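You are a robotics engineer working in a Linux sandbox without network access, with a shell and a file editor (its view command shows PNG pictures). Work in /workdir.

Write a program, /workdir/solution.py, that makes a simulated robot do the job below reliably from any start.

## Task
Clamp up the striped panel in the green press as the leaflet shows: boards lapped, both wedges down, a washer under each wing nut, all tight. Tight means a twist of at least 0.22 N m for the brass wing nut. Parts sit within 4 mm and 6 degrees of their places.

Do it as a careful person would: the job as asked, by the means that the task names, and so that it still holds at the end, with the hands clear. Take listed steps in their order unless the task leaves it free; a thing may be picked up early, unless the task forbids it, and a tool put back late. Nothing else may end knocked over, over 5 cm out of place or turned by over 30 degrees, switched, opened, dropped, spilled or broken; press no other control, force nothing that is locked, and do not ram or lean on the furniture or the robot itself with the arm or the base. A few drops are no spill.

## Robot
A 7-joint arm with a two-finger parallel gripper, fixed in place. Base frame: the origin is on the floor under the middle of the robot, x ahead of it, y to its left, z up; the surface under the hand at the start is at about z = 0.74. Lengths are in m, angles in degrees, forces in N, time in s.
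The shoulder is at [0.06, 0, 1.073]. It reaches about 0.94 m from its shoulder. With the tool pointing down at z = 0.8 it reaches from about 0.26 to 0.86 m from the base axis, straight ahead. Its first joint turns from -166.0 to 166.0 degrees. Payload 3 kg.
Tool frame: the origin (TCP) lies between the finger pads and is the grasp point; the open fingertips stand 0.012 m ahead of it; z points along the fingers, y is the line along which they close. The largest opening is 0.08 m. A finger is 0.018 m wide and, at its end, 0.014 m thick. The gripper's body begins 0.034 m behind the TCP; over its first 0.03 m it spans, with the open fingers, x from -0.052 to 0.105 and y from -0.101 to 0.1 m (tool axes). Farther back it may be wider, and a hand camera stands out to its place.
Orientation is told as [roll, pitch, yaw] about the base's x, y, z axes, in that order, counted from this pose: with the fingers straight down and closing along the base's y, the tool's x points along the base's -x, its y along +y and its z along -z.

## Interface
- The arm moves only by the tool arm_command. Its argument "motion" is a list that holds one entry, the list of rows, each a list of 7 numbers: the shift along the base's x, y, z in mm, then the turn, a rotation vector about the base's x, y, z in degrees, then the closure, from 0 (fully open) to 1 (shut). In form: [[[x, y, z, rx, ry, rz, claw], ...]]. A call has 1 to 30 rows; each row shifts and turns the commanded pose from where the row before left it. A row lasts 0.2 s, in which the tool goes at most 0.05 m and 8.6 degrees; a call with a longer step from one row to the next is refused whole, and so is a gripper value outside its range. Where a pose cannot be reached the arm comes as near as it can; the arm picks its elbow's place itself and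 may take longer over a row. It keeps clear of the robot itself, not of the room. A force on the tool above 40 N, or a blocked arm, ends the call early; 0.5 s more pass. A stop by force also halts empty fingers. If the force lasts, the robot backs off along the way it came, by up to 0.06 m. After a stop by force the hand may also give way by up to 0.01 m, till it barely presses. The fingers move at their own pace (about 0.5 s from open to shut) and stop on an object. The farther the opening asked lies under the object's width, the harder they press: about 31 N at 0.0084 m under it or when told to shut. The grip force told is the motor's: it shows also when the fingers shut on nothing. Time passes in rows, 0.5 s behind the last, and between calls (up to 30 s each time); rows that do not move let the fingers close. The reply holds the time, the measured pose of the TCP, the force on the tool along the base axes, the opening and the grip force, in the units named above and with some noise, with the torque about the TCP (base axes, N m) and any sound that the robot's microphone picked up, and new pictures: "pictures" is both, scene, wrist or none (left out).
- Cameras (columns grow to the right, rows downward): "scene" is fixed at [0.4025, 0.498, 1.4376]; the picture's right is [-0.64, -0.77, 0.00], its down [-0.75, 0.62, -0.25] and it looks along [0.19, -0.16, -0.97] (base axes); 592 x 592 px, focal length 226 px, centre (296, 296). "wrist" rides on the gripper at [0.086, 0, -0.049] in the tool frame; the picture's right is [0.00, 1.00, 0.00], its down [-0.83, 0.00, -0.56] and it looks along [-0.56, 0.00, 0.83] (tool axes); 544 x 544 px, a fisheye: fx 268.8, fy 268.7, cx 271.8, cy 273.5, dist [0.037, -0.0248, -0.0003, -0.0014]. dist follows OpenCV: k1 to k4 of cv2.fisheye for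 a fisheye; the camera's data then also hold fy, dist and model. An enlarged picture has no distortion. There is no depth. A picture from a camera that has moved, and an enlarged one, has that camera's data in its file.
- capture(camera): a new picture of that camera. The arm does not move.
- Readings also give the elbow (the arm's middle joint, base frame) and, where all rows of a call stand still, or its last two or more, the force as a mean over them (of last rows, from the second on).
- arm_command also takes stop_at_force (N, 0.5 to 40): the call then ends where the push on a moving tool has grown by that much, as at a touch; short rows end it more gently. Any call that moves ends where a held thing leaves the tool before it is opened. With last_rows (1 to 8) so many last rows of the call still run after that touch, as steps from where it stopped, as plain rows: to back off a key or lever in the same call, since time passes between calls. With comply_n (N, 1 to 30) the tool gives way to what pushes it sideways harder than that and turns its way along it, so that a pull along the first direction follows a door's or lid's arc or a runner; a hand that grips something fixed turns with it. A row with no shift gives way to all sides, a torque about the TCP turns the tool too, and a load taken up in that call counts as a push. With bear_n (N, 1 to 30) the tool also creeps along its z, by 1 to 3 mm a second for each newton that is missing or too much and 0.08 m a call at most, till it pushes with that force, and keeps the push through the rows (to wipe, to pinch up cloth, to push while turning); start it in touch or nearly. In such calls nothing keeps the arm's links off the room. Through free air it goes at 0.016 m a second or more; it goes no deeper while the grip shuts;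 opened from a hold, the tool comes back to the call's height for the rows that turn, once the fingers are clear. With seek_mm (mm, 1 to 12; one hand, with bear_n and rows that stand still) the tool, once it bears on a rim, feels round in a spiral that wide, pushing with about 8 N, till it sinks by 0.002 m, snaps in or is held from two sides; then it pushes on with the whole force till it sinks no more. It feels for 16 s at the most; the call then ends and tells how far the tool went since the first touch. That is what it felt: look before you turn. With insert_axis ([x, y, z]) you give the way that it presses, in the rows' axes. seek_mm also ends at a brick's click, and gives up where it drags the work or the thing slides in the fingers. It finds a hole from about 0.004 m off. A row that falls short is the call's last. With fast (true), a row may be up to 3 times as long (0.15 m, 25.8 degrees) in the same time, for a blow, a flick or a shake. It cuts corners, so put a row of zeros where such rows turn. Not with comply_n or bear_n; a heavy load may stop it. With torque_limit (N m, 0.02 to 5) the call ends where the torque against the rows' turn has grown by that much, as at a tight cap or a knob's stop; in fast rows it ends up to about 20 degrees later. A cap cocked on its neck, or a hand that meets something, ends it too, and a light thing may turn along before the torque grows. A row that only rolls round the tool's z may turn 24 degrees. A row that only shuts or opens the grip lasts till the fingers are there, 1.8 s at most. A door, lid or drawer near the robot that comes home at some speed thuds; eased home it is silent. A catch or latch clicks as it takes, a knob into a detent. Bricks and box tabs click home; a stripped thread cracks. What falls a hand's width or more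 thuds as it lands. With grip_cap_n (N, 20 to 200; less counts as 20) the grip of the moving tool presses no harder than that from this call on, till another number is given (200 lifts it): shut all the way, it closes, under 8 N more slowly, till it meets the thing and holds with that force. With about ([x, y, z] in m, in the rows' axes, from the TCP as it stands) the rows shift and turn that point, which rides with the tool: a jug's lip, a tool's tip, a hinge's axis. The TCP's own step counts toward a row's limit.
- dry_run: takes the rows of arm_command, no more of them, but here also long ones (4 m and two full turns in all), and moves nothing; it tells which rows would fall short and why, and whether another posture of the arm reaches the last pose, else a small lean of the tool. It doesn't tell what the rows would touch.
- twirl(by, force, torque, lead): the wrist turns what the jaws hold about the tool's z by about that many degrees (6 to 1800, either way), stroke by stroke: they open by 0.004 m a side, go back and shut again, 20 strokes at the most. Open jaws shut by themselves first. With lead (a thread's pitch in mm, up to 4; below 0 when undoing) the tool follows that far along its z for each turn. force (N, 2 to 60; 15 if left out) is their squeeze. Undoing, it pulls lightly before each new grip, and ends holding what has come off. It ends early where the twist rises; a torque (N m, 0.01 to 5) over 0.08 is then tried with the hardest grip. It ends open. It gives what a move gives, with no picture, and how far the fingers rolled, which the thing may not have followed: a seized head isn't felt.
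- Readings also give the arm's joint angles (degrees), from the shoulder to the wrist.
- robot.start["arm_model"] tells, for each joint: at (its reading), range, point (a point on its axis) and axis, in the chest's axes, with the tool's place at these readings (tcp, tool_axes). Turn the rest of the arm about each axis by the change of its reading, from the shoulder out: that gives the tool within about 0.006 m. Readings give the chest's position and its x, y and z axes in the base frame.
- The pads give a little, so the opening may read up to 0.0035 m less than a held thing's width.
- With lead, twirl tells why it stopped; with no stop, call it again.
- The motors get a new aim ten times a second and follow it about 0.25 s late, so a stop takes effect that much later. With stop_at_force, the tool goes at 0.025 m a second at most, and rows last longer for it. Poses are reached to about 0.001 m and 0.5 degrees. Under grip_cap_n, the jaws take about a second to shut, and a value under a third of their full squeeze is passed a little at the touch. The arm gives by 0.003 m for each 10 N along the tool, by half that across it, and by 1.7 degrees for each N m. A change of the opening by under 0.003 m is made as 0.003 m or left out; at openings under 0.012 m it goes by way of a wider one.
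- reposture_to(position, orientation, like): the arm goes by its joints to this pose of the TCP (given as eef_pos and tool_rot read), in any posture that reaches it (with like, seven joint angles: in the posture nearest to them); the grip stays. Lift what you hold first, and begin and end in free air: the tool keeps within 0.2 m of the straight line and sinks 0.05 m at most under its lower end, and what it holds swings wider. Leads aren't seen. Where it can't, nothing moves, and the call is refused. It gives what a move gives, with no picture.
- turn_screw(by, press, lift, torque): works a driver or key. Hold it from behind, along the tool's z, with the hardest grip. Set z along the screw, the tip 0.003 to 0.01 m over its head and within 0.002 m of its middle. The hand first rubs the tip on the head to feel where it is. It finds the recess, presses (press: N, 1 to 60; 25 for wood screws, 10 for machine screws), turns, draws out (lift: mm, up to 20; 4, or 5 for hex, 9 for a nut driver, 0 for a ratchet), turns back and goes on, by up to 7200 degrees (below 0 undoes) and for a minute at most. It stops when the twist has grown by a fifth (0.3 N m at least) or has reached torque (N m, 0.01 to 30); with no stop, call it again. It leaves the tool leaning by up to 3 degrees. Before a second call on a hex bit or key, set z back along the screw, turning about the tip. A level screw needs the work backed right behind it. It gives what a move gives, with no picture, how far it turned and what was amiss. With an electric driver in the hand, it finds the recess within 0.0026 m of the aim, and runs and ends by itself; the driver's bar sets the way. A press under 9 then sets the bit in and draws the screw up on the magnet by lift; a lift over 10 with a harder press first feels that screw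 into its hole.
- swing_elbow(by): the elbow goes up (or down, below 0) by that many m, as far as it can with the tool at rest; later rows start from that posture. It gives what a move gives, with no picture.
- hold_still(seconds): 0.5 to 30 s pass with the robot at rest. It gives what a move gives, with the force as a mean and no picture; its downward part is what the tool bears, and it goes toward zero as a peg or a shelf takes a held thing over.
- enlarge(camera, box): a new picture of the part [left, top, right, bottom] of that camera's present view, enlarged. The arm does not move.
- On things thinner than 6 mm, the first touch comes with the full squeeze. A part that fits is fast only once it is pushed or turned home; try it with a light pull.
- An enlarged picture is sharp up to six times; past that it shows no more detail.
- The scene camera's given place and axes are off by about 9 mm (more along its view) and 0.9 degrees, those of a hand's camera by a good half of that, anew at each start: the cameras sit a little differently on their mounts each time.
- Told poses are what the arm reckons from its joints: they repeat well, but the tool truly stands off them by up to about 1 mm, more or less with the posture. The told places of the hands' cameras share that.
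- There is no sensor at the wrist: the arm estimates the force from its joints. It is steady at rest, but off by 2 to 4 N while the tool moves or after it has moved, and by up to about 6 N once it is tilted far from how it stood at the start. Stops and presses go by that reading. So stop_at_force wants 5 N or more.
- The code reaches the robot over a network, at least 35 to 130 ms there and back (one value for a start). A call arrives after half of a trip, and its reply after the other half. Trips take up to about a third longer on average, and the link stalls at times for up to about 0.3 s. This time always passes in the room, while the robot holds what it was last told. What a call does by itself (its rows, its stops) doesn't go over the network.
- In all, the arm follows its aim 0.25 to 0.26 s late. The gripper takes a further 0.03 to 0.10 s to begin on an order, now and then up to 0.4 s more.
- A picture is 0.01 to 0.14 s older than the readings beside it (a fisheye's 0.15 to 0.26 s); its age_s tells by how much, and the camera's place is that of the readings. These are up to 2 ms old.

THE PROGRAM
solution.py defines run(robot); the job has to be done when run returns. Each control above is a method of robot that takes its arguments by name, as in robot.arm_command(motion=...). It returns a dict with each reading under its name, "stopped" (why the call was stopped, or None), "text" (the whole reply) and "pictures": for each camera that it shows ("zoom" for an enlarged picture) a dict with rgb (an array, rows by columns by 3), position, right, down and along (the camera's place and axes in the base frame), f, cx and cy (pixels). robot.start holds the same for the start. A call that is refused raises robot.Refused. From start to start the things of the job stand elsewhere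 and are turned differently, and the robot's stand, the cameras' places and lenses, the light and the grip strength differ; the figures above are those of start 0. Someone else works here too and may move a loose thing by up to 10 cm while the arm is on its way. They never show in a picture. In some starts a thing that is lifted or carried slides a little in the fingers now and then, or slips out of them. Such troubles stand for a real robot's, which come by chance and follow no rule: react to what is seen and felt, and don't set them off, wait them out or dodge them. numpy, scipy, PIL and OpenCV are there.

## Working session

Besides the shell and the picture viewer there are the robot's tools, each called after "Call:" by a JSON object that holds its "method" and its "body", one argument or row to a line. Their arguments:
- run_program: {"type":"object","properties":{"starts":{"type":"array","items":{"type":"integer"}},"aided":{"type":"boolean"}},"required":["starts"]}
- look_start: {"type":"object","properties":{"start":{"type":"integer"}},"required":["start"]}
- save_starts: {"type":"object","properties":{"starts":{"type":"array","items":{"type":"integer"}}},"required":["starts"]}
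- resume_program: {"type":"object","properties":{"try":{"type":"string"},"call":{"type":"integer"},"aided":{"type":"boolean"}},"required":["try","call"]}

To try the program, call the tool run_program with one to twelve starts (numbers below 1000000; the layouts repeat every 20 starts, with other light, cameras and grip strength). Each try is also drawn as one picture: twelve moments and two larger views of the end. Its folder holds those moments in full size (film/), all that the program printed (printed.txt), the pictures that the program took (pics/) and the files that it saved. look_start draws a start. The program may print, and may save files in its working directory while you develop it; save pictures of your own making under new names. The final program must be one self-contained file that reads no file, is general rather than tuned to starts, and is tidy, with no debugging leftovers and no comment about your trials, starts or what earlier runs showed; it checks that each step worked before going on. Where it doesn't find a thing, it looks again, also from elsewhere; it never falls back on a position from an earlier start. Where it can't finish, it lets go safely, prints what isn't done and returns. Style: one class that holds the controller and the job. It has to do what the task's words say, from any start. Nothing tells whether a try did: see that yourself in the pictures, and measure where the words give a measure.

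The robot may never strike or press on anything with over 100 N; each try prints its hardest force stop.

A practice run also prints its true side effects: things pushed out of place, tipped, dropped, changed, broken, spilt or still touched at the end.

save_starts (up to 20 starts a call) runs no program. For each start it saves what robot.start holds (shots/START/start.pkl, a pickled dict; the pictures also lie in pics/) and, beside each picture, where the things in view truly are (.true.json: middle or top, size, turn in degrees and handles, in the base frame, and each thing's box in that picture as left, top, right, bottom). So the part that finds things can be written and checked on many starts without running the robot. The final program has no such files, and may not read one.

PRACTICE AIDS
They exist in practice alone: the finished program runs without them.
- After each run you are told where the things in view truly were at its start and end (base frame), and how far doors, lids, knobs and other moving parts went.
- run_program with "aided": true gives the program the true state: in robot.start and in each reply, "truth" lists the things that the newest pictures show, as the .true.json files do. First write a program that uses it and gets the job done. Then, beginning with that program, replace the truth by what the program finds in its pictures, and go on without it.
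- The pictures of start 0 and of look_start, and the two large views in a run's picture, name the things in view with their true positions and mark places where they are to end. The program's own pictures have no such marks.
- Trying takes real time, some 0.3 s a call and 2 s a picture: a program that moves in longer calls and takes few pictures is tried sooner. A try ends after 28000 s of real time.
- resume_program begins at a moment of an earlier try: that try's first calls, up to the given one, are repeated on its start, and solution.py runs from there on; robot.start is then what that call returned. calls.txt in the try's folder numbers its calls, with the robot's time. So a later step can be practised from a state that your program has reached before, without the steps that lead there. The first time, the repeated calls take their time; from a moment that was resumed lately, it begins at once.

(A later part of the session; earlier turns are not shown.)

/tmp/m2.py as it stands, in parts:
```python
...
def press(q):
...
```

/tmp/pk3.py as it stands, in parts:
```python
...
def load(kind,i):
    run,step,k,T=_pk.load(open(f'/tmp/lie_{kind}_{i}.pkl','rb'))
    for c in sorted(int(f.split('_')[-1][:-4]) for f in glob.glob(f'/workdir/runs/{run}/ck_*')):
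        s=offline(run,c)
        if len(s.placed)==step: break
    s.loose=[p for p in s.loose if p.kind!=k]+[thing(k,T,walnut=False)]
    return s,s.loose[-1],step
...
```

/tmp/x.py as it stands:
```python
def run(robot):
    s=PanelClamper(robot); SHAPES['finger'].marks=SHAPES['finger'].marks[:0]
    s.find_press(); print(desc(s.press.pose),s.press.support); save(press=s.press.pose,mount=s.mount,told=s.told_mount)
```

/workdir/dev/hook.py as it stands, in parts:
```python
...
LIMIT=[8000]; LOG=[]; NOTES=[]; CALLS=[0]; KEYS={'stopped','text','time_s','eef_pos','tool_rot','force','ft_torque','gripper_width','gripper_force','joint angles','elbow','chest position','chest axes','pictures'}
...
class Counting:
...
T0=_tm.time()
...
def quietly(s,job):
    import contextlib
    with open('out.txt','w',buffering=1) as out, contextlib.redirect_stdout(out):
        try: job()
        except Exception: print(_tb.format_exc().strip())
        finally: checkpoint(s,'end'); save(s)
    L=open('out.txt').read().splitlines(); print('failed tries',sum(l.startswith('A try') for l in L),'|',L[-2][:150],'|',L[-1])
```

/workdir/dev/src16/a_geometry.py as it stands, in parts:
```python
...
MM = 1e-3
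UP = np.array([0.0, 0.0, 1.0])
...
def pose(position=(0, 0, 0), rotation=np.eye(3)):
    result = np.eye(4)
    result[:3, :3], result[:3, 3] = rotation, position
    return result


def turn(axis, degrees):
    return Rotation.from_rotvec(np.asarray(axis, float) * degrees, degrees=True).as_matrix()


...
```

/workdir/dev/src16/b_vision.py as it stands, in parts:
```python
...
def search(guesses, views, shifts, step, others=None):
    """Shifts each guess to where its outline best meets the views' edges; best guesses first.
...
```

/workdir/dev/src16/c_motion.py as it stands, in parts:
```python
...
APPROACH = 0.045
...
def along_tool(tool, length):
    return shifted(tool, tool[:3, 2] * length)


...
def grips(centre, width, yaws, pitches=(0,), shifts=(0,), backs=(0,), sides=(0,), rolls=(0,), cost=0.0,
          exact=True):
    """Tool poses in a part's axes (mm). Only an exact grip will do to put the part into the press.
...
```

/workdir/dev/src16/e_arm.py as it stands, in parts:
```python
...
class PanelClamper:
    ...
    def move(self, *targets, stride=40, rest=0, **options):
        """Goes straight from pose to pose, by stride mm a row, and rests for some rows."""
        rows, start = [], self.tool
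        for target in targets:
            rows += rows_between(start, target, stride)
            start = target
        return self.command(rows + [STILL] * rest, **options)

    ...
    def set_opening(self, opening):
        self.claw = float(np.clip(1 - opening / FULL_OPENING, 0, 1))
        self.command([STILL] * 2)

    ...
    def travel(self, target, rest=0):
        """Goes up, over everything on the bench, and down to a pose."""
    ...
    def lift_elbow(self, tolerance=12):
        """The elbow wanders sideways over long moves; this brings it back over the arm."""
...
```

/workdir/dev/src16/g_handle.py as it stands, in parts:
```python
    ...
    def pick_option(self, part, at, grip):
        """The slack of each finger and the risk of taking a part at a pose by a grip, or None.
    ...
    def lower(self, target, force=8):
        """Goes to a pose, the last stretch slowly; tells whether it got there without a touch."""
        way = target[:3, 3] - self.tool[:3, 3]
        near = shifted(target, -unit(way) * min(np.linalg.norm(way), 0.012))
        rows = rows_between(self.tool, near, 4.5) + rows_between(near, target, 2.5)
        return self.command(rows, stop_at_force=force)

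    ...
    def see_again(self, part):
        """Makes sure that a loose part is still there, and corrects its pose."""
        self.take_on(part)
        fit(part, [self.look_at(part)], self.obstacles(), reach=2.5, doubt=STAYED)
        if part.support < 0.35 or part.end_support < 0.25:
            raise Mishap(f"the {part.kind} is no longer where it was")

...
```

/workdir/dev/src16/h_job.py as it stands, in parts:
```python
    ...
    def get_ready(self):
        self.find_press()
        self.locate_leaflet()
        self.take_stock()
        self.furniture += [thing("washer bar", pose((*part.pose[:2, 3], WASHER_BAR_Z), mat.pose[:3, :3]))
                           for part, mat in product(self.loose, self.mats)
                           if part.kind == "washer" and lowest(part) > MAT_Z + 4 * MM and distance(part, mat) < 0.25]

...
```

```bash
cd /workdir && python3 - <<'E'
import pickle
L=pickle.load(open('runs/056_start202/log.pkl','rb'))
print(type(L), len(L))
print(L[0] if isinstance(L,list) else list(L)[:5])
for e in L:
    try:
        if 478<=e[0]<=484 or 432<=e[0]<=437: print(str(e)[:900]); print()
    except Exception as x: print(x); break
E
ls runs/056_start202 | head -40; cat dev/hook.py | head -80
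```

```text
<class 'dict'> 6
['views', 'notes', 'strays', 'press', 'mount']
'<=' not supported between instances of 'int' and 'str'
calls.txt
ck_1034.pkl
ck_1090.pkl
ck_1116.pkl
ck_1144.pkl
ck_1158.pkl
ck_1172.pkl
ck_1186.pkl
ck_1200.pkl
ck_1214.pkl
ck_1228.pkl
ck_1231.pkl
ck_158.pkl
ck_184.pkl
ck_208.pkl
ck_267.pkl
ck_291.pkl
ck_317.pkl
ck_343.pkl
ck_369.pkl
ck_375.pkl
ck_429.pkl
ck_470.pkl
ck_474.pkl
ck_517.pkl
ck_521.pkl
ck_525.pkl
ck_529.pkl
ck_587.pkl
ck_613.pkl
ck_639.pkl
ck_665.pkl
ck_691.pkl
ck_717.pkl
ck_745.pkl
ck_803.pkl
ck_838.pkl
ck_885.pkl
ck_912.pkl
ck_964.pkl


import pickle as _pk, time as _tm, os as _os, traceback as _tb
cv2.setNumThreads(1); import warnings; warnings.filterwarnings('ignore','Gimbal')
np.set_printoptions(precision=2,suppress=True,linewidth=170)
LIMIT=[8000]; LOG=[]; NOTES=[]; CALLS=[0]; KEYS={'stopped','text','time_s','eef_pos','tool_rot','force','ft_torque','gripper_width','gripper_force','joint angles','elbow','chest position','chest axes','pictures'}
def desc(T): return f"{T[:3,3]*1e3} {Rotation.from_matrix(T[:3,:3]).as_euler('xyz',degrees=True).round(1)}"
class Counting:
    def __init__(s,r): s._r=r
    def __getattr__(s,n):
        a=getattr(s._r,n)
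        if n in('start','Refused'): return a
        def f(**k):
            if _tm.time()-T0>LIMIT[0]: raise RuntimeError('watchdog')
            CALLS[0]+=1; r=a(**k)
            if r.get('stopped'): print('   [%d] %s stopped: %s'%(CALLS[0],n,r['stopped'][:70]),r.get('eef_pos'),r.get('force'),r.get('ft_torque'),r.get('gripper_width'))
            X={k:r[k] for k in set(r)-KEYS if not any(w in k for w in('mean force','hardest press','stops so far','joints allow','times; it has','taken','stopped in row'))}
            if X: print('   [%d] extra:'%CALLS[0],str(X)[:230])
            return r
        return f
def _wrap(name,after=None,before=None):
    old=getattr(PanelClamper,name)
    def f(self,*a,**k):
        t=_tm.process_time(); b=before(self,*a,**k) if before else None
        r=old(self,*a,**k)
        try: after and after(self,r,b,_tm.process_time()-t,*a,**k)
        except Exception as e: print('hook',name,repr(e))
        return r
    setattr(PanelClamper,name,f)
def _lk(self,v,b,t,*a,**k):
    LOG.append(SimpleNamespace(**{k:x for k,x in vars(v).items() if k in('f','centre','tool','camera','opening')},jpg=cv2.imencode('.jpg',v.rgb[...,::-1],[1,94])[1],tag=getattr(self,'tag',''),call=CALLS[0],parts=[]))
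_wrap('look',_lk)
def _mark(*parts): LOG[-1].parts+=[(p.kind,p.pose.copy()) for p in parts]
def _tag(t):
    def f(self,*a,**k): self.tag=t if isinstance(t,str) else t(self,*a,**k)
    return f
def P(self,T): return desc(inverse(self.press.pose)@T)
_N={}
_identify=identify
def identify(group,rough,levels,views,others):
    p=_identify(group,rough,levels,views,others); _N.clear(); _N.update(rough=rough,levels=levels,others=[(o.kind,o.pose) for o in others],part=p); return p
_fit=fit; FITS=[]
def fit(part,*a,**k):
    r=_fit(part,*a,**k); FITS.append(part); del FITS[:-20]; return r
def _ex(self,r,b,t,name,rough,*a):
    n=dict(_N); p=n.pop('part'); p=r or p; p.walnut=getattr(p,'walnut',False); NOTES.append(dict(n,name=name,tag=self.tag,kind=p.kind,pose=p.pose,support=p.support,walnut=p.walnut))
    print(f'[{CALLS[0]}]',self.tag,p.kind,'W' if p.walnut else '',P(self,p.pose),'sup %.2f'%p.support,np.array([x.merit for x in FITS[-8::2]]) if hasattr(p,'merit') else '','cpu %.1f'%t,'' if r else 'REJECTED')
_wrap('examine',_ex,_tag(lambda s,name,*a:f'{name}{len(NOTES)}'))
_wrap('seek_stray',None,_tag(lambda s,*a:f'stray{CALLS[0]}'))
_strays=strays; STRAYS=[]
def strays(g,c,V,K):
    t=_tm.process_time(); r=_strays(g,c,V,K); STRAYS.append(dict(kind=g.kinds[0],centre=c,call=CALLS[0],known=[(k.kind,k.pose.copy()) for k in K])); print(f'[{CALLS[0]}] strays',g.kinds[0],len(r),'cpu %.0f'%(_tm.process_time()-t)); return r
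_wrap('survey',None,_tag(lambda s,*a:f'survey{CALLS[0]}'))
_wrap('find_press',lambda s,*a:print('press',desc(s.press.pose),'%.2f'%s.press.support),_tag('press'))
_wrap('find_press_again',None,_tag('press2'))
_wrap('locate_leaflet',lambda s,*a:print('leaflet',[(P(s,f.pose),round(f.support,2)) for f in s.furniture[3:]]),_tag('leaflet'))
def _sa(self,r,b,t,part): _mark(part); print(f'  [{CALLS[0]}] again',(part.pose-b)[:3,3]*1e3,'rot %.1f'%np.degrees(Rotation.from_matrix(part.pose[:3,:3]@b[:3,:3].T).magnitude()),'sup %.2f'%part.support)
def _sab(self,part): self.tag='again'; return part.pose.copy()
_wrap('see_again',_sa,_sab)
def _ih(self,r,b,t):
    p=self.held; _mark(p); LOG[-1].expected=b; self.tag='hover'; d=p.in_hand@p.grip.pose; print(f'  [{CALLS[0]}] in hand',d[:3,3]*1e3,Rotation.from_matrix(d[:3,:3]).as_rotvec(degrees=True),'sup',np.array([x.support for x in FITS[-6:]]),'open %.1f'%(self.opening*1e3),'SLID' if p.taken_as is not b else '')
def _ihb(s): s.tag='hand'; return s.held.taken_as
_wrap('hover',None,_tag('hover'))
_wrap('see_in_hand',_ih,_ihb)
def _dr(self,r,b,t,view,*a,**k):
    q=view.tool[:3,3]; LOG[-1].parts.append(('press',self.press.pose)); print('     press moved',(apply(inverse(b),q)-apply(inverse(self.press.pose),q))[:2]*1e3,'sup %.2f'%FITS[-1].support)
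_wrap('follow_press',_dr,lambda s,*a,**k:s.press.pose.copy())
def _sp(self,r,b,t,part,goal,*a,**k): _mark(part); print(f'  [{CALLS[0]}] placed',part.kind,P(self,part.pose),'sup %.2f'%part.support,'' if r else 'NOT OK')
_wrap('see_placed',_sp,_tag('placed'))
def _pl(self,r,b,t,part,*a,**k): print('  plan',part.kind,P(self,part.pose),'none' if r is None else f'grip {desc(r.grip.pose)} slack {r.slack*1e3:.1f} drop {r.drop*1e3:.1f} risk {r.risk:.1f} cost {r.cost:.1f} to {P(self,r.goal)}','cpu %.1f'%t)
_wrap('plan',_pl)
for _n in('push','sweep'): _wrap('plan_'+_n,lambda s,r,b,t,p,n=_n: print('  '+n,p[0].kind,P(s,(r.part if r else p[0]).pose),'none' if r is None else f'to {P(s,r.goal)} from {P(s,r.start)} top {r.on_top}','cpu %.1f'%t))
_now=nut_over_washer
def nut_over_washer(nut,level,view):
    a,w=_now(nut,level,view)
    if LOG: _mark(a,w); print(f'    [{CALLS[0]}] nut gap %.2f'%(((a.pose-w.pose)[2,3]-NUT_OVER_WASHER)*1e3),'yaw off %.0f'%wrapped(heading(a.pose[:3,0])-heading(nut.pose[:3,0]),180),'sup %.2f %.2f'%(a.support,w.support),'off',view.tool[:2,:2].T@(a.pose-nut.pose)[:2,3]*1e3,'tool off',view.tool[:2,:2].T@(view.tool-nut.pose)[:2,3]*1e3)
    return a,w
_wrap('see_nut',None,_tag('nut'))
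def _st(t): return lambda s,r,*a,**k: print(f'    [{CALLS[0]}] {t}',r if isinstance(r,(bool,np.bool_)) else '',P(s,s.tool),np.array(s.reading['force']),'Tz %.2f'%s.reading['ft_torque'][2],'open %.1f'%(s.opening*1e3))
for _n in('insert','close_panel'): _wrap(_n,_st(_n))
```

```bash
cd /workdir && cat dev/show.py; python3 - <<'E'
import pickle
from types import SimpleNamespace
L=pickle.load(open('runs/056_start202/log.pkl','rb'))
for i,v in enumerate(L['views']):
    if 470<=v.call<=515: print(i,v.tag,v.call)
E
grep -h "passed its limit" runs/05*/out.txt | cut -c1-200 | head -40
```

```text
exec(open('/workdir/dev/lib.py').read())
# show.py run cols sel...   sel = tag prefix, or #call, or #a-b
ims=[]
def want(v):
    for a in sys.argv[3:]:
        if a[0]=='#':
            lo,_,hi=a[1:].partition('-')
            if int(lo)<=v.call<=int(hi or lo): return True
        elif v.tag==a or (a[-1]=='*' and v.tag.startswith(a[:-1])): return True
D=loadlog(sys.argv[1],want)
for v in D['views']:
    if want(v):
        parts=v.parts+[thing(n['kind'],n['pose']) for n in D['notes'] if n['tag']==v.tag]
        im=v.rgb[...,::-1].copy()
        for p in parts: overlay(v,[p],parts,(0,255,255) if p.kind=='press' else (255,0,255),im)
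        ims.append(label(im,f'{v.tag} {v.call}'))
c=int(sys.argv[2]); sheet(ims,c,sz=None if c<=3 else 1800//c)
159 again 478
160 hover 486
161 hover 488
162 hand 489
163 hand 491
164 hover 502
165 hover 504
166 hand 505
167 hand 507
   [386] arm_command stopped: stopped in row 2: the force on the tool passed its limit at 40 N (the  [0.5608, -0.0378, 0.7768] [-0.5, 1.6, 1.0] [-0.03, -0.01, 0.13] 0.0397
   [1203] arm_command stopped: stopped in row 9: the force on the tool passed its limit at 40 N (the  [0.3222, -0.1934, 0.7607] [0.2, 0.9, 0.3] [-0.36, 0.06, -0.39] 0.0228
   [481] arm_command stopped: stopped in row 2: the force on the tool passed its limit at 83 N (the  [0.4025, 0.3532, 0.795] [-0.2, 0.2, 0.3] [-0.03, 0.1, 0.13] 0.0249
```

```bash
cd /workdir && python3 dev/show.py 056_start202 3 '#478' '#491' '#507' '#432' '#444' '#460'; grep -h "passed its limit" runs/0[34]*/out.txt | cut -c1-200 | head -40
```

```text
   [810] arm_command stopped: stopped in row 22: the force on the tool passed its limit at 40 N (the [0.5229, -0.1844, 0.8353] [-3.9, 2.8, -0.3] [0.02, 0.07, 0.01] 0.0172
A try with the nut failed: the arm was stopped on its way: stopped in row 22: the force on the tool passed its limit at 40 N (the readings are from after the stop); the commanded pose is now the measu
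   [813] arm_command stopped: stopped in row 8: the force on the tool passed its limit at 44 N (the  [0.523, -0.1827, 0.8334] [-3.3, 4.1, -1.8] [-0.12, -0.02, -0.08] 0.0172
A try with the nut failed: the arm was stopped on its way: stopped in row 8: the force on the tool passed its limit at 44 N (the readings are from after the stop); the commanded pose is now the measur
   [816] arm_command stopped: stopped in row 7: the force on the tool passed its limit at 40 N (the  [0.5226, -0.1809, 0.8327] [-4.2, 5.3, -4.6] [-0.04, -0.12, -0.04] 0.0172
   [1006] arm_command stopped: stopped in row 1: the force on the tool passed its limit at 40 N (the  [0.4041, 0.356, 0.829] [0.6, -0.3, 2.0] [0.06, 0.11, -0.07] 0.0167
   [981] arm_command stopped: stopped in row 5: the force on the tool passed its limit at 40 N (the  [0.1025, 0.5688, 0.8359] [0.9, 0.7, -7.0] [-0.13, 0.02, 0.09] 0.0396
   [1071] arm_command stopped: stopped in row 13: the force on the tool passed its limit at 42 N (the [0.0812, 0.565, 0.8457] [-0.7, -0.5, 0.3] [-0.01, -0.02, -0.03] 0.017
A try with the nut failed: the arm was stopped on its way: stopped in row 13: the force on the tool passed its limit at 42 N (the readings are from after the stop); the commanded pose is now the measu
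   [1074] arm_command stopped: stopped in row 5: the force on the tool passed its limit at 72 N (the  [0.0836, 0.5644, 0.8458] [0.7, 2.2, 1.1] [-0.2, -0.11, -0.06] 0.017
A try with the nut failed: the arm was stopped on its way: stopped in row 5: the force on the tool passed its limit at 72 N (the readings are from after the stop); the commanded pose is now the measur
   [1077] arm_command stopped: stopped in row 5: the force on the tool passed its limit at 68 N (the  [0.0839, 0.5648, 0.8456] [0.7, -1.5, -0.2] [-0.02, 0.03, -0.09] 0.017
A try with the nut failed: the arm was stopped on its way: stopped in row 5: the force on the tool passed its limit at 68 N (the readings are from after the stop); the commanded pose is now the measur
   [1080] arm_command stopped: stopped in row 5: the force on the tool passed its limit at 66 N (the  [0.0841, 0.5643, 0.8458] [1.8, 3.4, -0.7] [-0.23, 0.06, 0.02] 0.017
   [516] arm_command stopped: stopped in row 4: the force on the tool passed its limit at 40 N (the  [0.3921, 0.4293, 0.8636] [1.4, -0.8, -2.6] [-0.15, 0.2, 0.49] 0.0307
A try with the wedge failed: the arm was stopped on its way: stopped in row 4: the force on the tool passed its limit at 40 N (the readings are from after the stop); the commanded pose is now the meas
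   [472] arm_command stopped: stopped in row 16: the force on the tool passed its limit at 40 N (the [0.4518, -0.0191, 0.8242] [1.1, -0.8, 1.4] [-0.01, 0.21, 0.13] 0.0
   [611] arm_command stopped: stopped in row 8: the force on the tool passed its limit at 40 N (the  [0.3547, 0.2859, 0.8215] [0.3, 0.5, -1.6] [-0.04, -0.13, 0.19] 0.0212
   [338] arm_command stopped: stopped in row 6: the force on the tool passed its limit at 46 N (the  [0.4811, 0.141, 0.8584] [-1.8, 1.4, 5.5] [-0.31, -0.18, 0.04] 0.0217
   [340] arm_command stopped: stopped in row 2: the force on the tool passed its limit at 48 N (the  [0.4813, 0.1416, 0.858] [-1.2, 3.6, 5.5] [-0.47, -0.04, 0.12] 0.0217
   [342] arm_command stopped: stopped in row 2: the force on the tool passed its limit at 53 N (the  [0.4816, 0.1419, 0.8577] [-3.2, 2.6, 7.1] [-0.4, -0.12, 0.14] 0.0217
   [344] arm_command stopped: stopped in row 2: the force on the tool passed its limit at 50 N (the  [0.4829, 0.1421, 0.8578] [-3.2, 0.2, 7.9] [-0.08, -0.1, 0.22] 0.0217
   [354] arm_command stopped: stopped in row 5: the force on the tool passed its limit at 44 N (the  [0.4814, 0.1397, 0.8581] [-1.1, 1.6, 5.3] [-0.21, 0.02, 0.25] 0.0217
   [355] arm_command stopped: stopped in row 2: the force on the tool passed its limit at 48 N (the  [0.4828, 0.1401, 0.858] [0.3, 2.8, 2.2] [-0.12, -0.26, 0.13] 0.0217
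   [356] arm_command stopped: stopped in row 3: the force on the tool passed its limit at 45 N (the  [0.4856, 0.1398, 0.8568] [-2.3, -1.0, 11.0] [0.06, -0.02, 0.23] 0.0219
   [357] arm_command stopped: stopped in row 2: the force on the tool passed its limit at 43 N (the  [0.4861, 0.1395, 0.8567] [-0.1, 1.1, 7.0] [-0.03, -0.21, 0.11] 0.022
   [358] arm_command stopped: stopped in row 3: the force on the tool passed its limit at 43 N (the  [0.4883, 0.1397, 0.8567] [-2.5, 1.9, 9.1] [-0.29, -0.14, 0.18] 0.0219
   [359] arm_command stopped: stopped in row 2: the force on the tool passed its limit at 42 N (the  [0.4882, 0.1394, 0.8569] [-1.5, 1.7, 8.5] [-0.27, -0.07, 0.19] 0.0219
   [360] arm_command stopped: stopped in row 3: the force on the tool passed its limit at 45 N (the  [0.4894, 0.1391, 0.8567] [1.0, 1.9, 6.4] [-0.33, 0.06, 0.31] 0.022
   [473] arm_command stopped: stopped in row 10: the force on the tool passed its limit at 42 N (the [0.4057, 0.0803, 0.8247] [-0.3, -0.5, -1.3] [-0.01, -0.14, -0.15] 0.0
   [445] arm_command stopped: stopped in row 2: the force on the tool passed its limit at 116 N (the [0.0682, 0.4442, 0.7951] [-0.2, 1.2, -0.8] [-0.22, 0.08, -0.01] 0.0248
   [453] arm_command stopped: stopped in row 2: the force on the tool passed its limit at 40 N (the  [0.3369, -0.247, 0.8443] [1.9, -0.9, -0.1] [-0.06, 0.15, 0.04] 0.0246
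```

View /tmp/a.png

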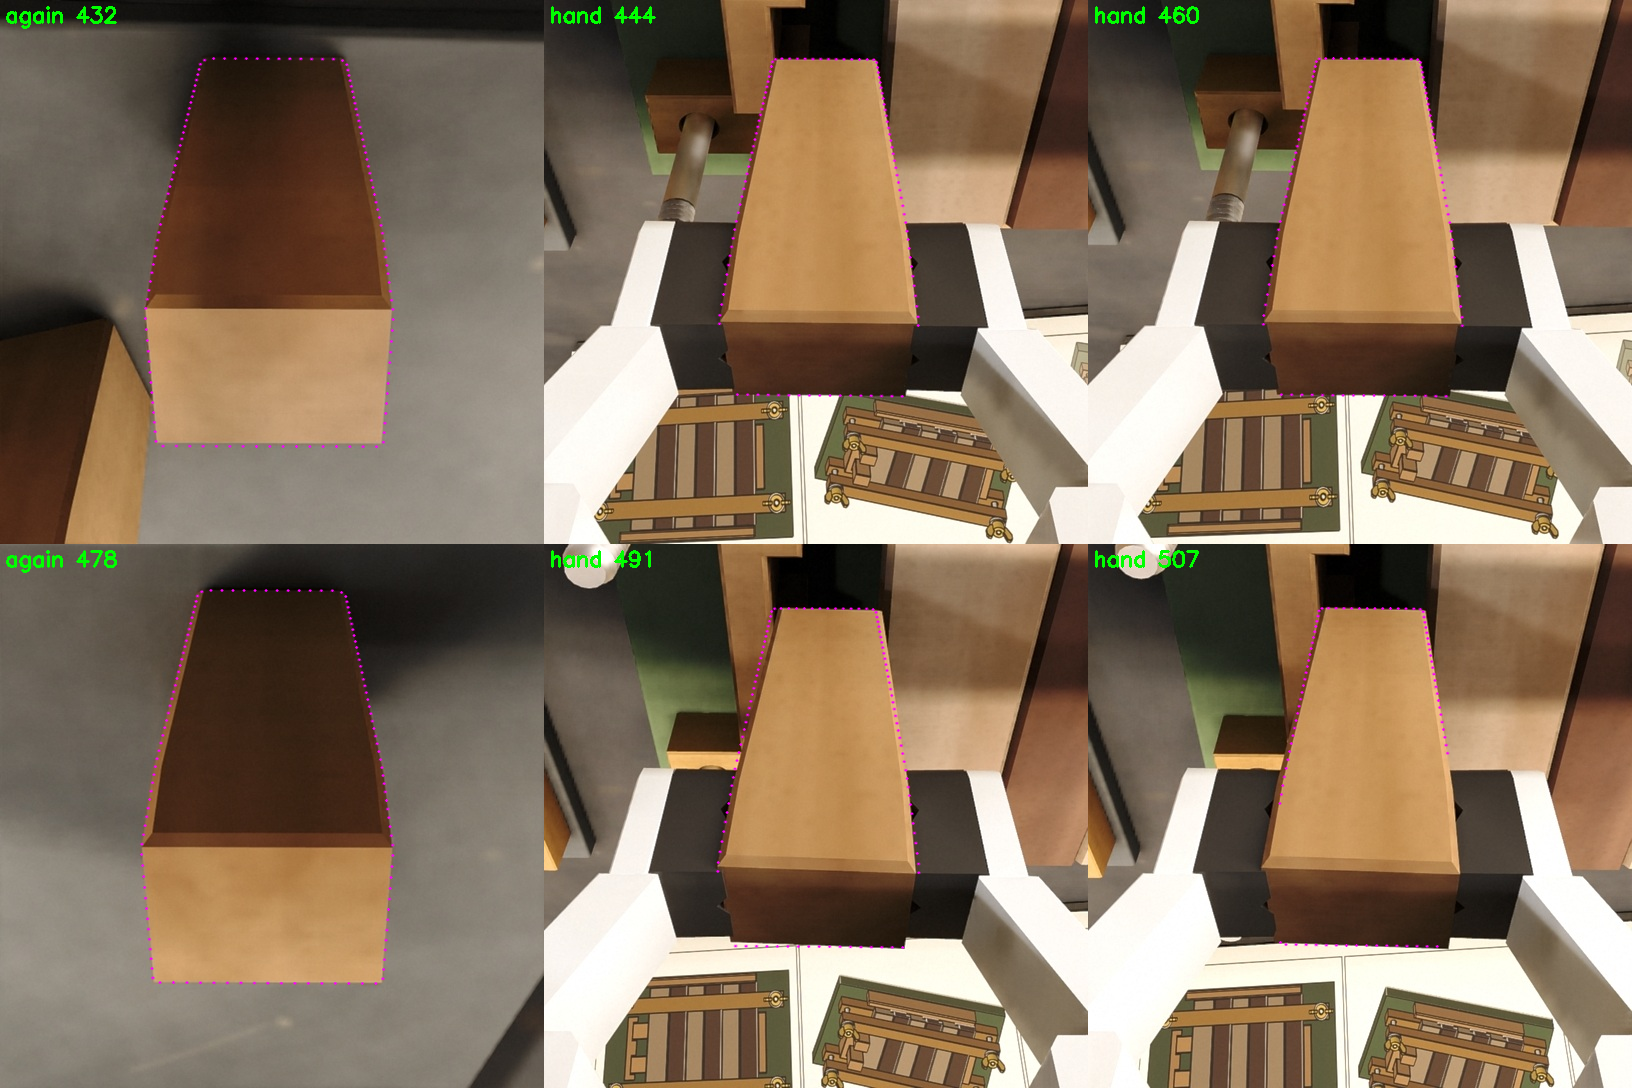

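```bash
cd /workdir; grep -l "limit at 116" runs/*/out.txt; f=$(grep -l "limit at 116" runs/*/out.txt | head -1); grep -B4 -A8 "limit at 116" $f | cut -c1-220; grep -n "wedge" src/a_geometry.py src/c_motion.py | cut -c1-220
```

```text
runs/043_start150/out.txt
  wedge None [97.4 22.  26.5] [0. 0. 0.]
== call 439 t=683 cpu=86 real=1884 wedge
  plan wedge [-200.11 -171.17   15.16] [-0.3 -0.  30.8] grip [ 0.  0. 19.] [180.   0. -90.] slack 5.0 drop 0.0 risk 0.0 cost 0.0 to [ 97.4 -22.   30. ] [0. 0. 0.] cpu 0.1
  [442] again [-0.02 -0.02 -0.21] rot 0.4 sup 0.93
   [445] arm_command stopped: stopped in row 2: the force on the tool passed its limit at 116 N (the [0.0682, 0.4442, 0.7951] [-0.2, 1.2, -0.8] [-0.22, 0.08, -0.01] 0.0248
     press moved [0.05 0.08] sup 0.75
     press moved [-0.37  0.03] sup 0.81
  [453] in hand [ 0.6  -0.14  1.56] [-0.53 -0.31  0.03] sup [0.68 0.7  0.67 0.7  0.6  0.57] open 24.8 
    [459] insert  [ 97.59 -21.66  52.51] [-179.6   -0.2  -90. ] [ 0.7 -0.6  4.5] Tz 0.10 open 24.8
== call 461 t=713 cpu=87 real=1961 wedge
  wedge None [ 97.4 -22.   26.5] [0. 0. 0.]
== call 465 t=721 cpu=87 real=1982 wedge
  wedge None [97.4 22.  26.5] [0. 0. 0.]
src/a_geometry.py:162:    """Origin in the middle of the base's top, x from the fence to the wedge block."""
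src/a_geometry.py:185:def wedge_shape():
src/a_geometry.py:234:    "wedge": wedge_shape(),
src/c_motion.py:136:    "wedge": [grip for width, yaws in ((25.2, (90, -90)), (22, (0, 180))) for grip in
src/c_motion.py:174:RIGHTS_ITSELF = {"caul": (46, 30 * MM), "board": (46, 30 * MM), "wedge": (12, 6 * MM), "washer": (20, 6 * MM),
src/c_motion.py:231:    """Whether a part is upright, in line and close to a goal; wedges and nuts may be higher or lower."""
src/c_motion.py:233:    below, above = {"wedge": (6, 15), "nut": (10, 1.2)}.get(part.kind, (2.5, 2.5))
```

```bash
cd /workdir && cat src/c_motion.py; sed -n 80,140p dev/hook.py | cut -c1-400; ls dev/*.py | tr '\n' ' '
```

```text
# ---------------------------------------------------------------- paths

CRUISE_Z = BENCH_Z + 0.11
LANE = (-0.36, -0.07, 0), (0.36, -0.03, 1)
APPROACH = 0.045
MOST_LEAN = 60
RELEASE_SLACK = 3 * MM
HAND_MARGIN = 2.2 * MM
SIDESTEP = np.array([5, 3, 8]) * MM
FEELERS = np.array([(0, 0), (0, 0), (1.1, 0), (-1.1, 0), (0, 1), (0, -1)]) * MM
ARM_GIVE = 0.3 * MM
STILL = np.zeros(6)


class Mishap(Exception):
    """A step did not go as planned."""


class OutOfReach(Mishap):
    """The arm cannot come to a pose."""


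class Impasse(Mishap):
    """A part is not found, or cannot be taken."""


def lean_of(tool):
    return angle_between(tool[:3, 2], -UP)


def lean_and_yaw(frame):
    """A tool pose as a lean from the vertical, then a yaw that the wrist reaches without wrapping."""
    lean = rotation_between(-UP, frame[:3, 2])
    middle = heading(frame[:3, 3]) + 45
    yaw = middle + wrapped(heading(-lean.T @ frame[:3, 0]) - middle)
    return turn(UP, -yaw) @ Rotation.from_matrix(lean).as_rotvec(degrees=True), yaw


def poses_between(start, end, stride):
    """The poses of a straight move, a row apart. A last row of 3 mm lands the arm within about 0.2 mm."""
    (lean, yaw), (end_lean, end_yaw) = lean_and_yaw(start), lean_and_yaw(end)
    shift = end[:3, 3] - start[:3, 3]
    length = np.linalg.norm(shift) / MM
    angle = abs(end_yaw - yaw) + np.linalg.norm(end_lean - lean)
    if length < 0.05 and angle < 0.05:
        return [start]
    tail = 3 / length if length > 6 and stride > 3 else 0
    rows = int(np.ceil(max(length * (1 - tail) / stride, angle / 8)))
    shares = np.unique([*np.linspace(0, 1 - tail, rows + 1), 1])
    axes = [turn(UP, yaw + (end_yaw - yaw) * share) @ turn(lean + (end_lean - lean) * share, 1) @ FINGERS_DOWN
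            for share in np.minimum(shares / (1 - tail), 1)]
    return [pose(start[:3, 3] + shift * share, rotation) for share, rotation in zip(shares, axes)]


def rows_between(start, end, stride):
    way = poses_between(start, end, stride)
    return [np.r_[(after - before)[:3, 3] / MM,
                  Rotation.from_matrix(after[:3, :3] @ before[:3, :3].T).as_rotvec(degrees=True)]
            for before, after in zip(way, way[1:])]


def roll_rows(degrees, stride=22.5):
    """Rows that turn the hand about the vertical, clockwise if below 0."""
    count = max(1, int(np.ceil(abs(degrees) / stride)))
    return [(0, 0, 0, 0, 0, degrees / count)] * count


def along_tool(tool, length):
    return shifted(tool, tool[:3, 2] * length)


def hand_gap(tool, opening, obstacles, most=6 * MM):
    """How far the hand is from the bench and the obstacles, up to a most."""
    hand = hand_parts(tool, opening, "body")
    most = min(most, *(lowest(part) - BENCH_Z for part in hand))
    for part, obstacle in product(hand, obstacles):
        if most > 0:
            most = gap_between(part, obstacle, most)
    return most


# ---------------------------------------------------------------- grips and places

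NUT_GRIP = 10.5 * MM
NUT_FLATS = 22.5


def grips(centre, width, yaws, pitches=(0,), shifts=(0,), backs=(0,), sides=(0,), rolls=(0,), cost=0.0,
          exact=True):
    """Tool poses in a part's axes (mm). Only an exact grip will do to put the part into the press.

    Shifts go along the part, the first being the best; backs and sides move the pads off the centre.
    """
    return [SimpleNamespace(
        pose=pose((centre + shift * tool_axes(yaw)[:, 0]) * MM, tool_axes(yaw, pitch) @ turn((1, 0, 0), roll))
        @ pose((side * MM, 0, -back * MM)), width=width * MM, exact=exact,
        cost=cost + abs(pitch) / 30 + abs(roll) / 10 + abs(shift - shifts[0]) / 25 + (back + abs(side)) / 3)
        for yaw, pitch, shift, back, side, roll in product(yaws, pitches, shifts, backs, sides, rolls)]


def on_corners(kind, candidates):
    """Of some grips, those whose pads meet a part on two corners that about face each other, centred there."""
    for grip in candidates:
        points = apply(inverse(grip.pose), SHAPES[kind].skin)
        met, covered = points[points[:, 2] < 12.7 * MM], points[points[:, 2] < 10 * MM]
        _, sides, depths = covered[[covered[:, 1].argmin(), covered[:, 1].argmax()]].T
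        if np.ptp(met[:, 1]) < np.ptp(sides) + MM and np.ptp(depths) < 0.5 * np.ptp(sides):
            grip.pose, grip.width = grip.pose @ pose((0, sides.mean(), 0)), np.ptp(sides)
            yield grip


def board_grips(kind, middle, width):
    """A board goes into the press held by its upper half. To move it, it may be held in other ways too."""
    top, yaws, pitches = (middle, 0, 14.2), (90, -90), (0, -15, 15, -30, 30)
    shifts = (0, -22, 22, -45, 45, -65, 65, -75, 75)
    askew = grips((0, 0, 0), 0, yaws, pitches[:3], shifts, (4, 7, 9, 11),
                  rolls=(-11, 11, -24, 24, -42, 42), exact=False)
    return (grips(top, width, yaws, shifts=(8, -6, 25))
            + grips(top, width, yaws, pitches, shifts, exact=False)
            + grips(top, width, yaws, backs=(1.2,), cost=2, exact=False)
            + grips((0, 0, 6), 36.5, yaws, pitches, shifts, (0, 2, 4), cost=0.5, exact=False)
            + grips((0, 0, 0), 13.7, yaws, shifts=shifts, backs=(7,), rolls=(90, -90), exact=False)
            + list(on_corners(kind, askew)))


GRIPS = {
    "caul": grips((0, 0, 12), 22, (0, 180), shifts=(42, 30, 55, 70), backs=(0, 2))
    + grips((0, 0, 12), 22, (0, 180), [20], shifts=(30, 25, 20, 15, 10), backs=(0, 2), cost=0.5)
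    + grips((0, 0, 10), 22, (0, 180), (0, -20, 20, -35, 35), (0, *range(-130, 131, 20)), (0, 3), exact=False)
    + grips((0, 0, 0), 16, (0, 180), shifts=(0, -40, 40, -80, 80), backs=(15,), rolls=(90, -90), exact=False),
    "first board": board_grips("first board", -3.1, 29.8),
    "lapped board": board_grips("lapped board", -3.1, 29.8),
    "last board": board_grips("last board", 0, 36),
    "wedge": [grip for width, yaws in ((25.2, (90, -90)), (22, (0, 180))) for grip in
              grips((0, 0, 19), width, yaws, (0, -15, 15), backs=(0, 4, 8))
              + grips((0, 0, 12), width, yaws, range(-135, 136, 5), backs=(3, 7, 10), exact=False)]
    + [grip for height, yaw in product((0, -10, 10, -20, 20), range(0, 360, 90)) for grip in
       grips((0, 0, height), 22.6 + height / 9 if yaw % 180 else 22, [yaw], (-115, -90, -65, 65, 90, 115),
             backs=(7, 12, 15), rolls=(0, -15, 15), cost=6 + abs(height) / 10, exact=False)]
    + grips((0, 0, 0), 52, range(0, 360, 15), backs=(5, 10), rolls=(90, -90), exact=False),
    "washer": grips((0, 0, 10.8), 24, range(0, 360, 15))
    + [grip for pitch in (-28, -16, -11, -6, 12, *range(20, 46, 5)) for grip in
       grips((0, 0, 9 * np.sin(np.radians(abs(pitch))) - 1.2), 24, range(0, 360, 15), [pitch],
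             [np.copysign(6, pitch)], [12], exact=False)],
    "nut": grips(UP * NUT_GRIP / MM, 19.1, (-NUT_FLATS, 180 - NUT_FLATS), backs=(0, 2))
    + grips(UP * NUT_GRIP / MM, 19.1, (NUT_FLATS, 180 + NUT_FLATS, 0, 180), backs=(0, 2), cost=0.3)
    + grips((0, 0, 4), 19.1, (0, 180), range(-45, 46, 15), backs=(3, 6), cost=1, exact=False)
    + grips((0, 0, 10), 40.2, (90, -90), range(-165, 166, 3), backs=(6, 9), sides=(0, -6, 6), exact=False)
    + grips((0, 0, 7), 39.5, (90, -90), range(-165, 166, 5), backs=(9,), sides=(0, -6, 6), cost=6, exact=False)
    + grips((0, 0, 10), 39.3, (70, 110, -70, -110), range(-105, 106, 5), backs=(4, 6), sides=(0, -6, 6), cost=3,
            exact=False),
}


def order(kind, x, y, z, turns=(0, 180), most_drop=20, walnut=False):
    """A place in the press (mm), the ways that a part may be turned there and how far it may slide in."""
    return SimpleNamespace(kind=kind, walnut=walnut, most_drop=most_drop * MM,
                           seats=[pose(np.array([x, y, z]) * MM, turn(UP, angle)) for angle in turns])


PANEL = [("first board", True), ("lapped board", False), ("lapped board", True),
         ("lapped board", False), ("lapped board", True), ("last board", False)]
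FIRST_BOARD_X, BOARD_PITCH, BOARD_GAP = -83.2, 30, 0.7
WEDGE_DOWN = 64.7
THREAD_PITCH = 1.25 * MM
NUT_ON_TIP = 2.4 * MM
NUT_COCKED, NUT_STARTED, NUT_GAP = 8 * MM, 6.1 * MM, 0.2 * MM
NUT_SWEEP = 0.05
NUT_TORQUES = (0.5, 0.7)
STROKE_END = -45
# From which tilt and height a part that is let go still comes to rest upright.
RIGHTS_ITSELF = {"caul": (46, 30 * MM), "board": (46, 30 * MM), "wedge": (12, 6 * MM), "washer": (20, 6 * MM),
                 "nut": (44, 6 * MM)}
UPRIGHT = 0.67
ONLY_MOVED, SHUNNED = 50, 7
MAT_PLACES = (0.33, -0.33)
SEARCH_ROUNDS = [(MAT_PLACES, 0.34), ((0.4, 0, -0.4), 0.28), ((0.5, 0.2, -0.2, -0.5), 0.24)]
MOST_MISHAPS, MOST_IMPASSES = 10, 3


def cheapest_first(pairs):
    return sorted(pairs, key=lambda pair: pair[1])


def ways_to_stand(kind, grip):
    """(attitude, cost) pairs in which a gripped part can be let go over a mat so that it ends upright."""
    most_tilt, most_drop = RIGHTS_ITSELF[family_of(kind)]
    axis, ways = unit(np.cross(grip.pose[:3, 2], -UP)), []
    for tilt in np.arange(0, min(lean_of(grip.pose), most_tilt) + 0.1, 2)[::-1]:
        tool = resting(kind, (0, 0), turn(axis, tilt), most_drop).pose @ grip.pose
        if min(map(lowest, hand_parts(tool, grip.width + 2 * RELEASE_SLACK, "body"))) < HAND_MARGIN:
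            break
        ways.append((turn(axis, tilt), tilt / 3))
    return ways[-5:]


def behind(part, way, axes, level):
    """The tool's pose with the shut fingers just over a level, ready to push a part along a way."""
    tips = block((-9, 9), (-14.4, 14.4), (-4, 12)) * MM @ axes.T
    corners = part.shape.points @ part.pose[:3, :3].T
    place = part.pose[:3, 3] + way * ((corners @ way).min() - (tips @ way).max() - 4 * MM)
    return pose((*place[:2], level + 2 * MM - tips[:, 2].min()), axes)


def above(part, way):
    """Poses with the shut, leaning fingers just over a small part, ready to draw it along a way."""
    backs = (3, -5) if part.kind == "washer" else (20, 14, 8, 3, -5)
    for back, side, yaw, pitch in product(backs, (0, 6, -6, 12, -12), (0, 12, -12, 24, -24), (20, 35, 48, 59)):
        axes = tool_axes(heading(way) + yaw, pitch)
        offset = turn(UP, heading(way)) @ (-back, side, 2) - axes @ (-9, 0, 12)
        tools = (pose((*part.pose[:2, 3], highest(part) - depth * MM) + offset * MM, axes) for depth in range(16))
        yield from islice((tool for tool in tools if hand_gap(shifted(tool, -1.5 * MM * UP), 0, [part]) <= 0), 1)


def sunk_by(part, supports):
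    """How far a thin part seems to lie under the surface that it rests on."""
    depth = height_under(part.pose[:3, 3], supports) - lowest(part) if part.kind == "washer" else 0.0
    return depth if 0 < depth < 2 * MM else 0.0


def settled(kind, frame, level):
    """A part as it comes to rest on a level: upright if it nearly is, else on the side that is lowest."""
    tops = [(0, 0.83, -0.56), (0, -0.83, -0.56), -UP] if kind == "nut" else [*np.eye(3), *-np.eye(3)]
    top = UP if frame[2, 2] > UPRIGHT else max(tops, key=frame[2, :3].dot)
    return resting(kind, frame[:3, 3], rotation_between(frame[:3, :3] @ top, UP) @ frame[:3, :3], level)


def sits_at(part, goal):
    """Whether a part is upright, in line and close to a goal; wedges and nuts may be higher or lower."""
    off = inverse(goal) @ part.pose
    below, above = {"wedge": (6, 15), "nut": (10, 1.2)}.get(part.kind, (2.5, 2.5))
    in_line = part.kind in ("washer", "nut") or abs(wrapped(heading(off[:3, 0]), 180)) < 5
    return (np.linalg.norm(off[:2, 3]) < 4 * MM and -below < off[2, 3] / MM < above
            and angle_between(off[:3, 2], UP) < 5 and in_line)
for _n in('insert','close_panel'): _wrap(_n,_st(_n))
_wrap('stroke',lambda s,r,b,t,nut,deg,tq,**k: ('stride' in k or r[1]) and print(f'    [{CALLS[0]}] stroke {r[0]:.0f} {r[1]} limit {tq} Tz open',s.reading['ft_torque'][2]))
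_wrap('press_wedge',lambda s,r,b,t,w: print('  wedge',r,desc(w.seat)))
_wrap('persist',lambda s,r,b,t,what,*a,**k: checkpoint(s,what))
_wrap('get_ready',lambda s,r,*a,**k: checkpoint(s,'stock '+str({n:s.missing(n) for n in FAMILIES if s.missing(n)})))
def _slim(x):
    if isinstance(x,list): return [_slim(y) for y in x]
    if isinstance(x,SimpleNamespace) and hasattr(x,'kind'): return SimpleNamespace(**{k:v for k,v in vars(x).items() if k not in('shape','rivals')})
    return x
def _fat(x):
    if isinstance(x,list): return [_fat(y) for y in x]
    if isinstance(x,SimpleNamespace) and hasattr(x,'kind'): x.kind=x.kind.replace('bars','bar'); x.shape=SHAPES[x.kind]; x.number=next(NUMBERS)
    return x
T0=_tm.time()
def checkpoint(s,name=''):
    d={k:_slim(v) for k,v in vars(s).items() if k not in('robot','reading') and not callable(v)}; d['lens']={k:v for k,v in s.lens.items() if k!='rgb'}
    d['reading']={k:v for k,v in s.reading.items() if k!='pictures'}
    _pk.dump(d,open(f'ck_{CALLS[0]}.pkl','wb')); print(f'== call {CALLS[0]} t={s.reading["time_s"]:.0f} cpu={_tm.process_time():.0f} real={_tm.time()-T0:.0f}',name)
def restore(robot,run,call,at=None):
    s=PanelClamper.__new__(PanelClamper)
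    for k,v in _pk.load(open(f'/workdir/runs/{run}/ck_{call}.pkl','rb')).items(): setattr(s,k,_fat(v))
    for k,v in dict(spots_tried=[],poses_tried=[],stock_is_fresh=False).items(): setattr(s,k,getattr(s,k,v))
    s.robot=Counting(robot); CALLS[0]=at or call
    if 'eef_pos' in robot.start: s.reading=robot.start
    return s
def save(s=None,**more):
    if s is not None and s.press: more.update(press=s.press.pose,mount=s.mount,furniture=[(f.kind,f.pose) for f in s.furniture])
    _pk.dump(dict(views=LOG,notes=NOTES,strays=STRAYS,**more),open('log.pkl','wb'))
def quietly(s,job):
    import contextlib
    with open('out.txt','w',buffering=1) as out, contextlib.redirect_stdout(out):
        try: job()
        except Exception: print(_tb.format_exc().strip())
        finally: checkpoint(s,'end'); save(s)
    L=open('out.txt').read().splitlines(); print('failed tries',sum(l.startswith('A try') for l in L),'|',L[-2][:150],'|',L[-1])
dev/again.py dev/air.py dev/aside.py dev/cal.py dev/cmp.py dev/collect.py dev/cross.py dev/data.py dev/drops.py dev/ed.py dev/ends.py dev/full.py dev/hook.py dev/ident.py dev/ident2.py dev/lib.py dev/lies.py dev/mats.py dev/meas.py dev/mk.py dev/mont.py dev/notch.py dev/nuts.py dev/nutslip.py dev/off.py dev/pic.py dev/placed.py dev/plans.py dev/pock.py dev/pocket.py dev/pushwhy.py dev/ready.py dev/show.py dev/slide.py dev/smoke.py dev/tell.py dev/torq.py dev/verify.py dev/wash.py dev/why.py dev/xlib.py 
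```

```bash
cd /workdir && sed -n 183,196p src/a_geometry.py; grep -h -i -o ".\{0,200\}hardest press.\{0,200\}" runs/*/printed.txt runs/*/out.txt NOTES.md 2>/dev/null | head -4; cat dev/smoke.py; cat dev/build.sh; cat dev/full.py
```

```text
def wedge_shape():
    """Stands along z, the narrow end down, and tapers across x."""
    def section(inset):
        half = [(10.15 - inset, -26 + inset), (12.45 - inset, 12), (12.65 - inset, 26 - inset)]
        return half + [(-x, z) for x, z in half]
    return make_shape([np.vstack([prism(section(0), 9.9), prism(section(1.1), 11)])], 1.5)


def nut_shape():
    """Origin in the middle of the hub, the wings up and along x."""
    wing = np.array([(7, -4.2), (13.6, -2.2), (19.5, 6.5), (20.1, 12.8), (17.5, 16.1), (12, 16.1),
                     (6.9, 5.5)])
failed tries 0 |    [10] extra: {'hardest press of base, trunk or arm so far': '42 N', 'the wrist leant on something, up to 45 N': ''} | == call 10 t=37 cpu=2 real=41 end
failed tries 0 |    [11] extra: {'hardest press of base, trunk or arm so far': '32 N'} | == call 11 t=53 cpu=2 real=56 end
failed tries 0 |    [10] extra: {'hardest press of base, trunk or arm so far': '39 N', 'the wrist leant on something, up to 49 N': ''} | == call 10 t=38 cpu=2 real=37 end
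failed tries 0 |    [4] extra: {'the wrist leant on something, up to 59 N': '', 'hardest press of base, trunk or arm so far': '58 N'} | == call 4 t=11 cpu=1 real=13 end
def run(robot):
    s=PanelClamper(Counting(robot)); LIMIT[0]=520; quietly(s,s.work)
#!/bin/sh
# build.sh            -> final solution.py ; build.sh x.py -> with dev hook and x.py's run()
cd /workdir
if [ -n "$1" ]; then cat src/[a-y]_*.py dev/hook.py "$@" > solution.py; else cat src/[a-z]_*.py > solution.py; fi
python3 -m py_compile solution.py
def run(robot):
    s=PanelClamper(Counting(robot)); quietly(s,s.work)
```

```bash
cd /workdir && cat > dev/pinch.py <<'E'
def run(robot):
    s=PanelClamper(Counting(robot)); LIMIT[0]=2000; R={}
    def job():
        s.get_ready(); rng=np.random.default_rng(int(abs(s.press.pose[0,3])*1e6))
        V={'A':(25.2,(90,-90),0,(-3,-99)),'B':(22,(0,180),0,(-3,-99)),'D':(25.2,(90,-90),0,(4.2,1,-2.2,-99)),'E':(25.2,(90,-90),5,(-3,-99))}
        for rnd in range(8):
          for name in 'ABED':
            if _tm.time()-T0>1650: return
            w,yaws,back,steps=V[name]
            opts=[(o[1],i,p,g) for i,(p,g) in enumerate(product([p for p in s.loose if p.kind=='wedge'],grips((0,0,19),w,yaws,backs=(back,)))) for o in [s.pick_option(p,p.pose,g)] if o and o[0]>4e-3]
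            if not opts: continue
            _,_,p,g=min(opts); s.lift_elbow()
            s.set_opening(g.width+0.01); s.travel(along_tool(p.pose@g.pose,-APPROACH),rest=2); s.see_again(p); s.loose.append(p); s.wanted=None
            tool=p.pose@g.pose; s.move(along_tool(tool,-0.028),stride=15); s.lower(tool); tool=s.tool
            cl=lambda d: float(np.clip(1-(w+d)/80,0,1)); per=3+len(steps); n=0
            while n<60:
                rows=[]; cur=s.tool
                for k in range(30//per):
                    nx=tool@pose(np.array([rng.uniform(-.6,.6),(-1)**(k+n)*rng.uniform(0.3,1.2),rng.uniform(-.6,.6)])*MM,turn(UP,rng.uniform(-1,1)))
                    d=np.r_[(nx-cur)[:3,3]/MM,Rotation.from_matrix(nx[:3,:3]@cur[:3,:3].T).as_rotvec(degrees=True)].tolist(); cur=nx
                    rows+=[[0]*6+[cl(10)],d+[cl(10)],[0]*6+[cl(10)]]+[[0]*6+[cl(x)] for x in steps]
                s.reading=r=s.robot.arm_command(motion=[rows],stop_at_force=12)
                done=30//per
                if r['stopped']:
                    import re; m=re.search(r'row (\d+)',r['stopped']); row=int(m.group(1)) if m else 1
                    done=(row-1)//per+1; print('STOP',name,'phase',(row-1)%per,r['stopped'][:160],r['gripper_width']); R.setdefault(name+' stops',[]).append(((row-1)%per,re.findall(r'(\d+) N',r['stopped'])))
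                n+=done; R[name]=R.get(name,0)+done
            s.claw=1.0; s.set_opening(g.width+0.01); s.move(along_tool(s.tool,-APPROACH),stride=12)
            print('block',name,R)
    quietly(s,job); print(str(R)[:600])
E
sh dev/build.sh dev/pinch.py
```

```text
(no output)
```

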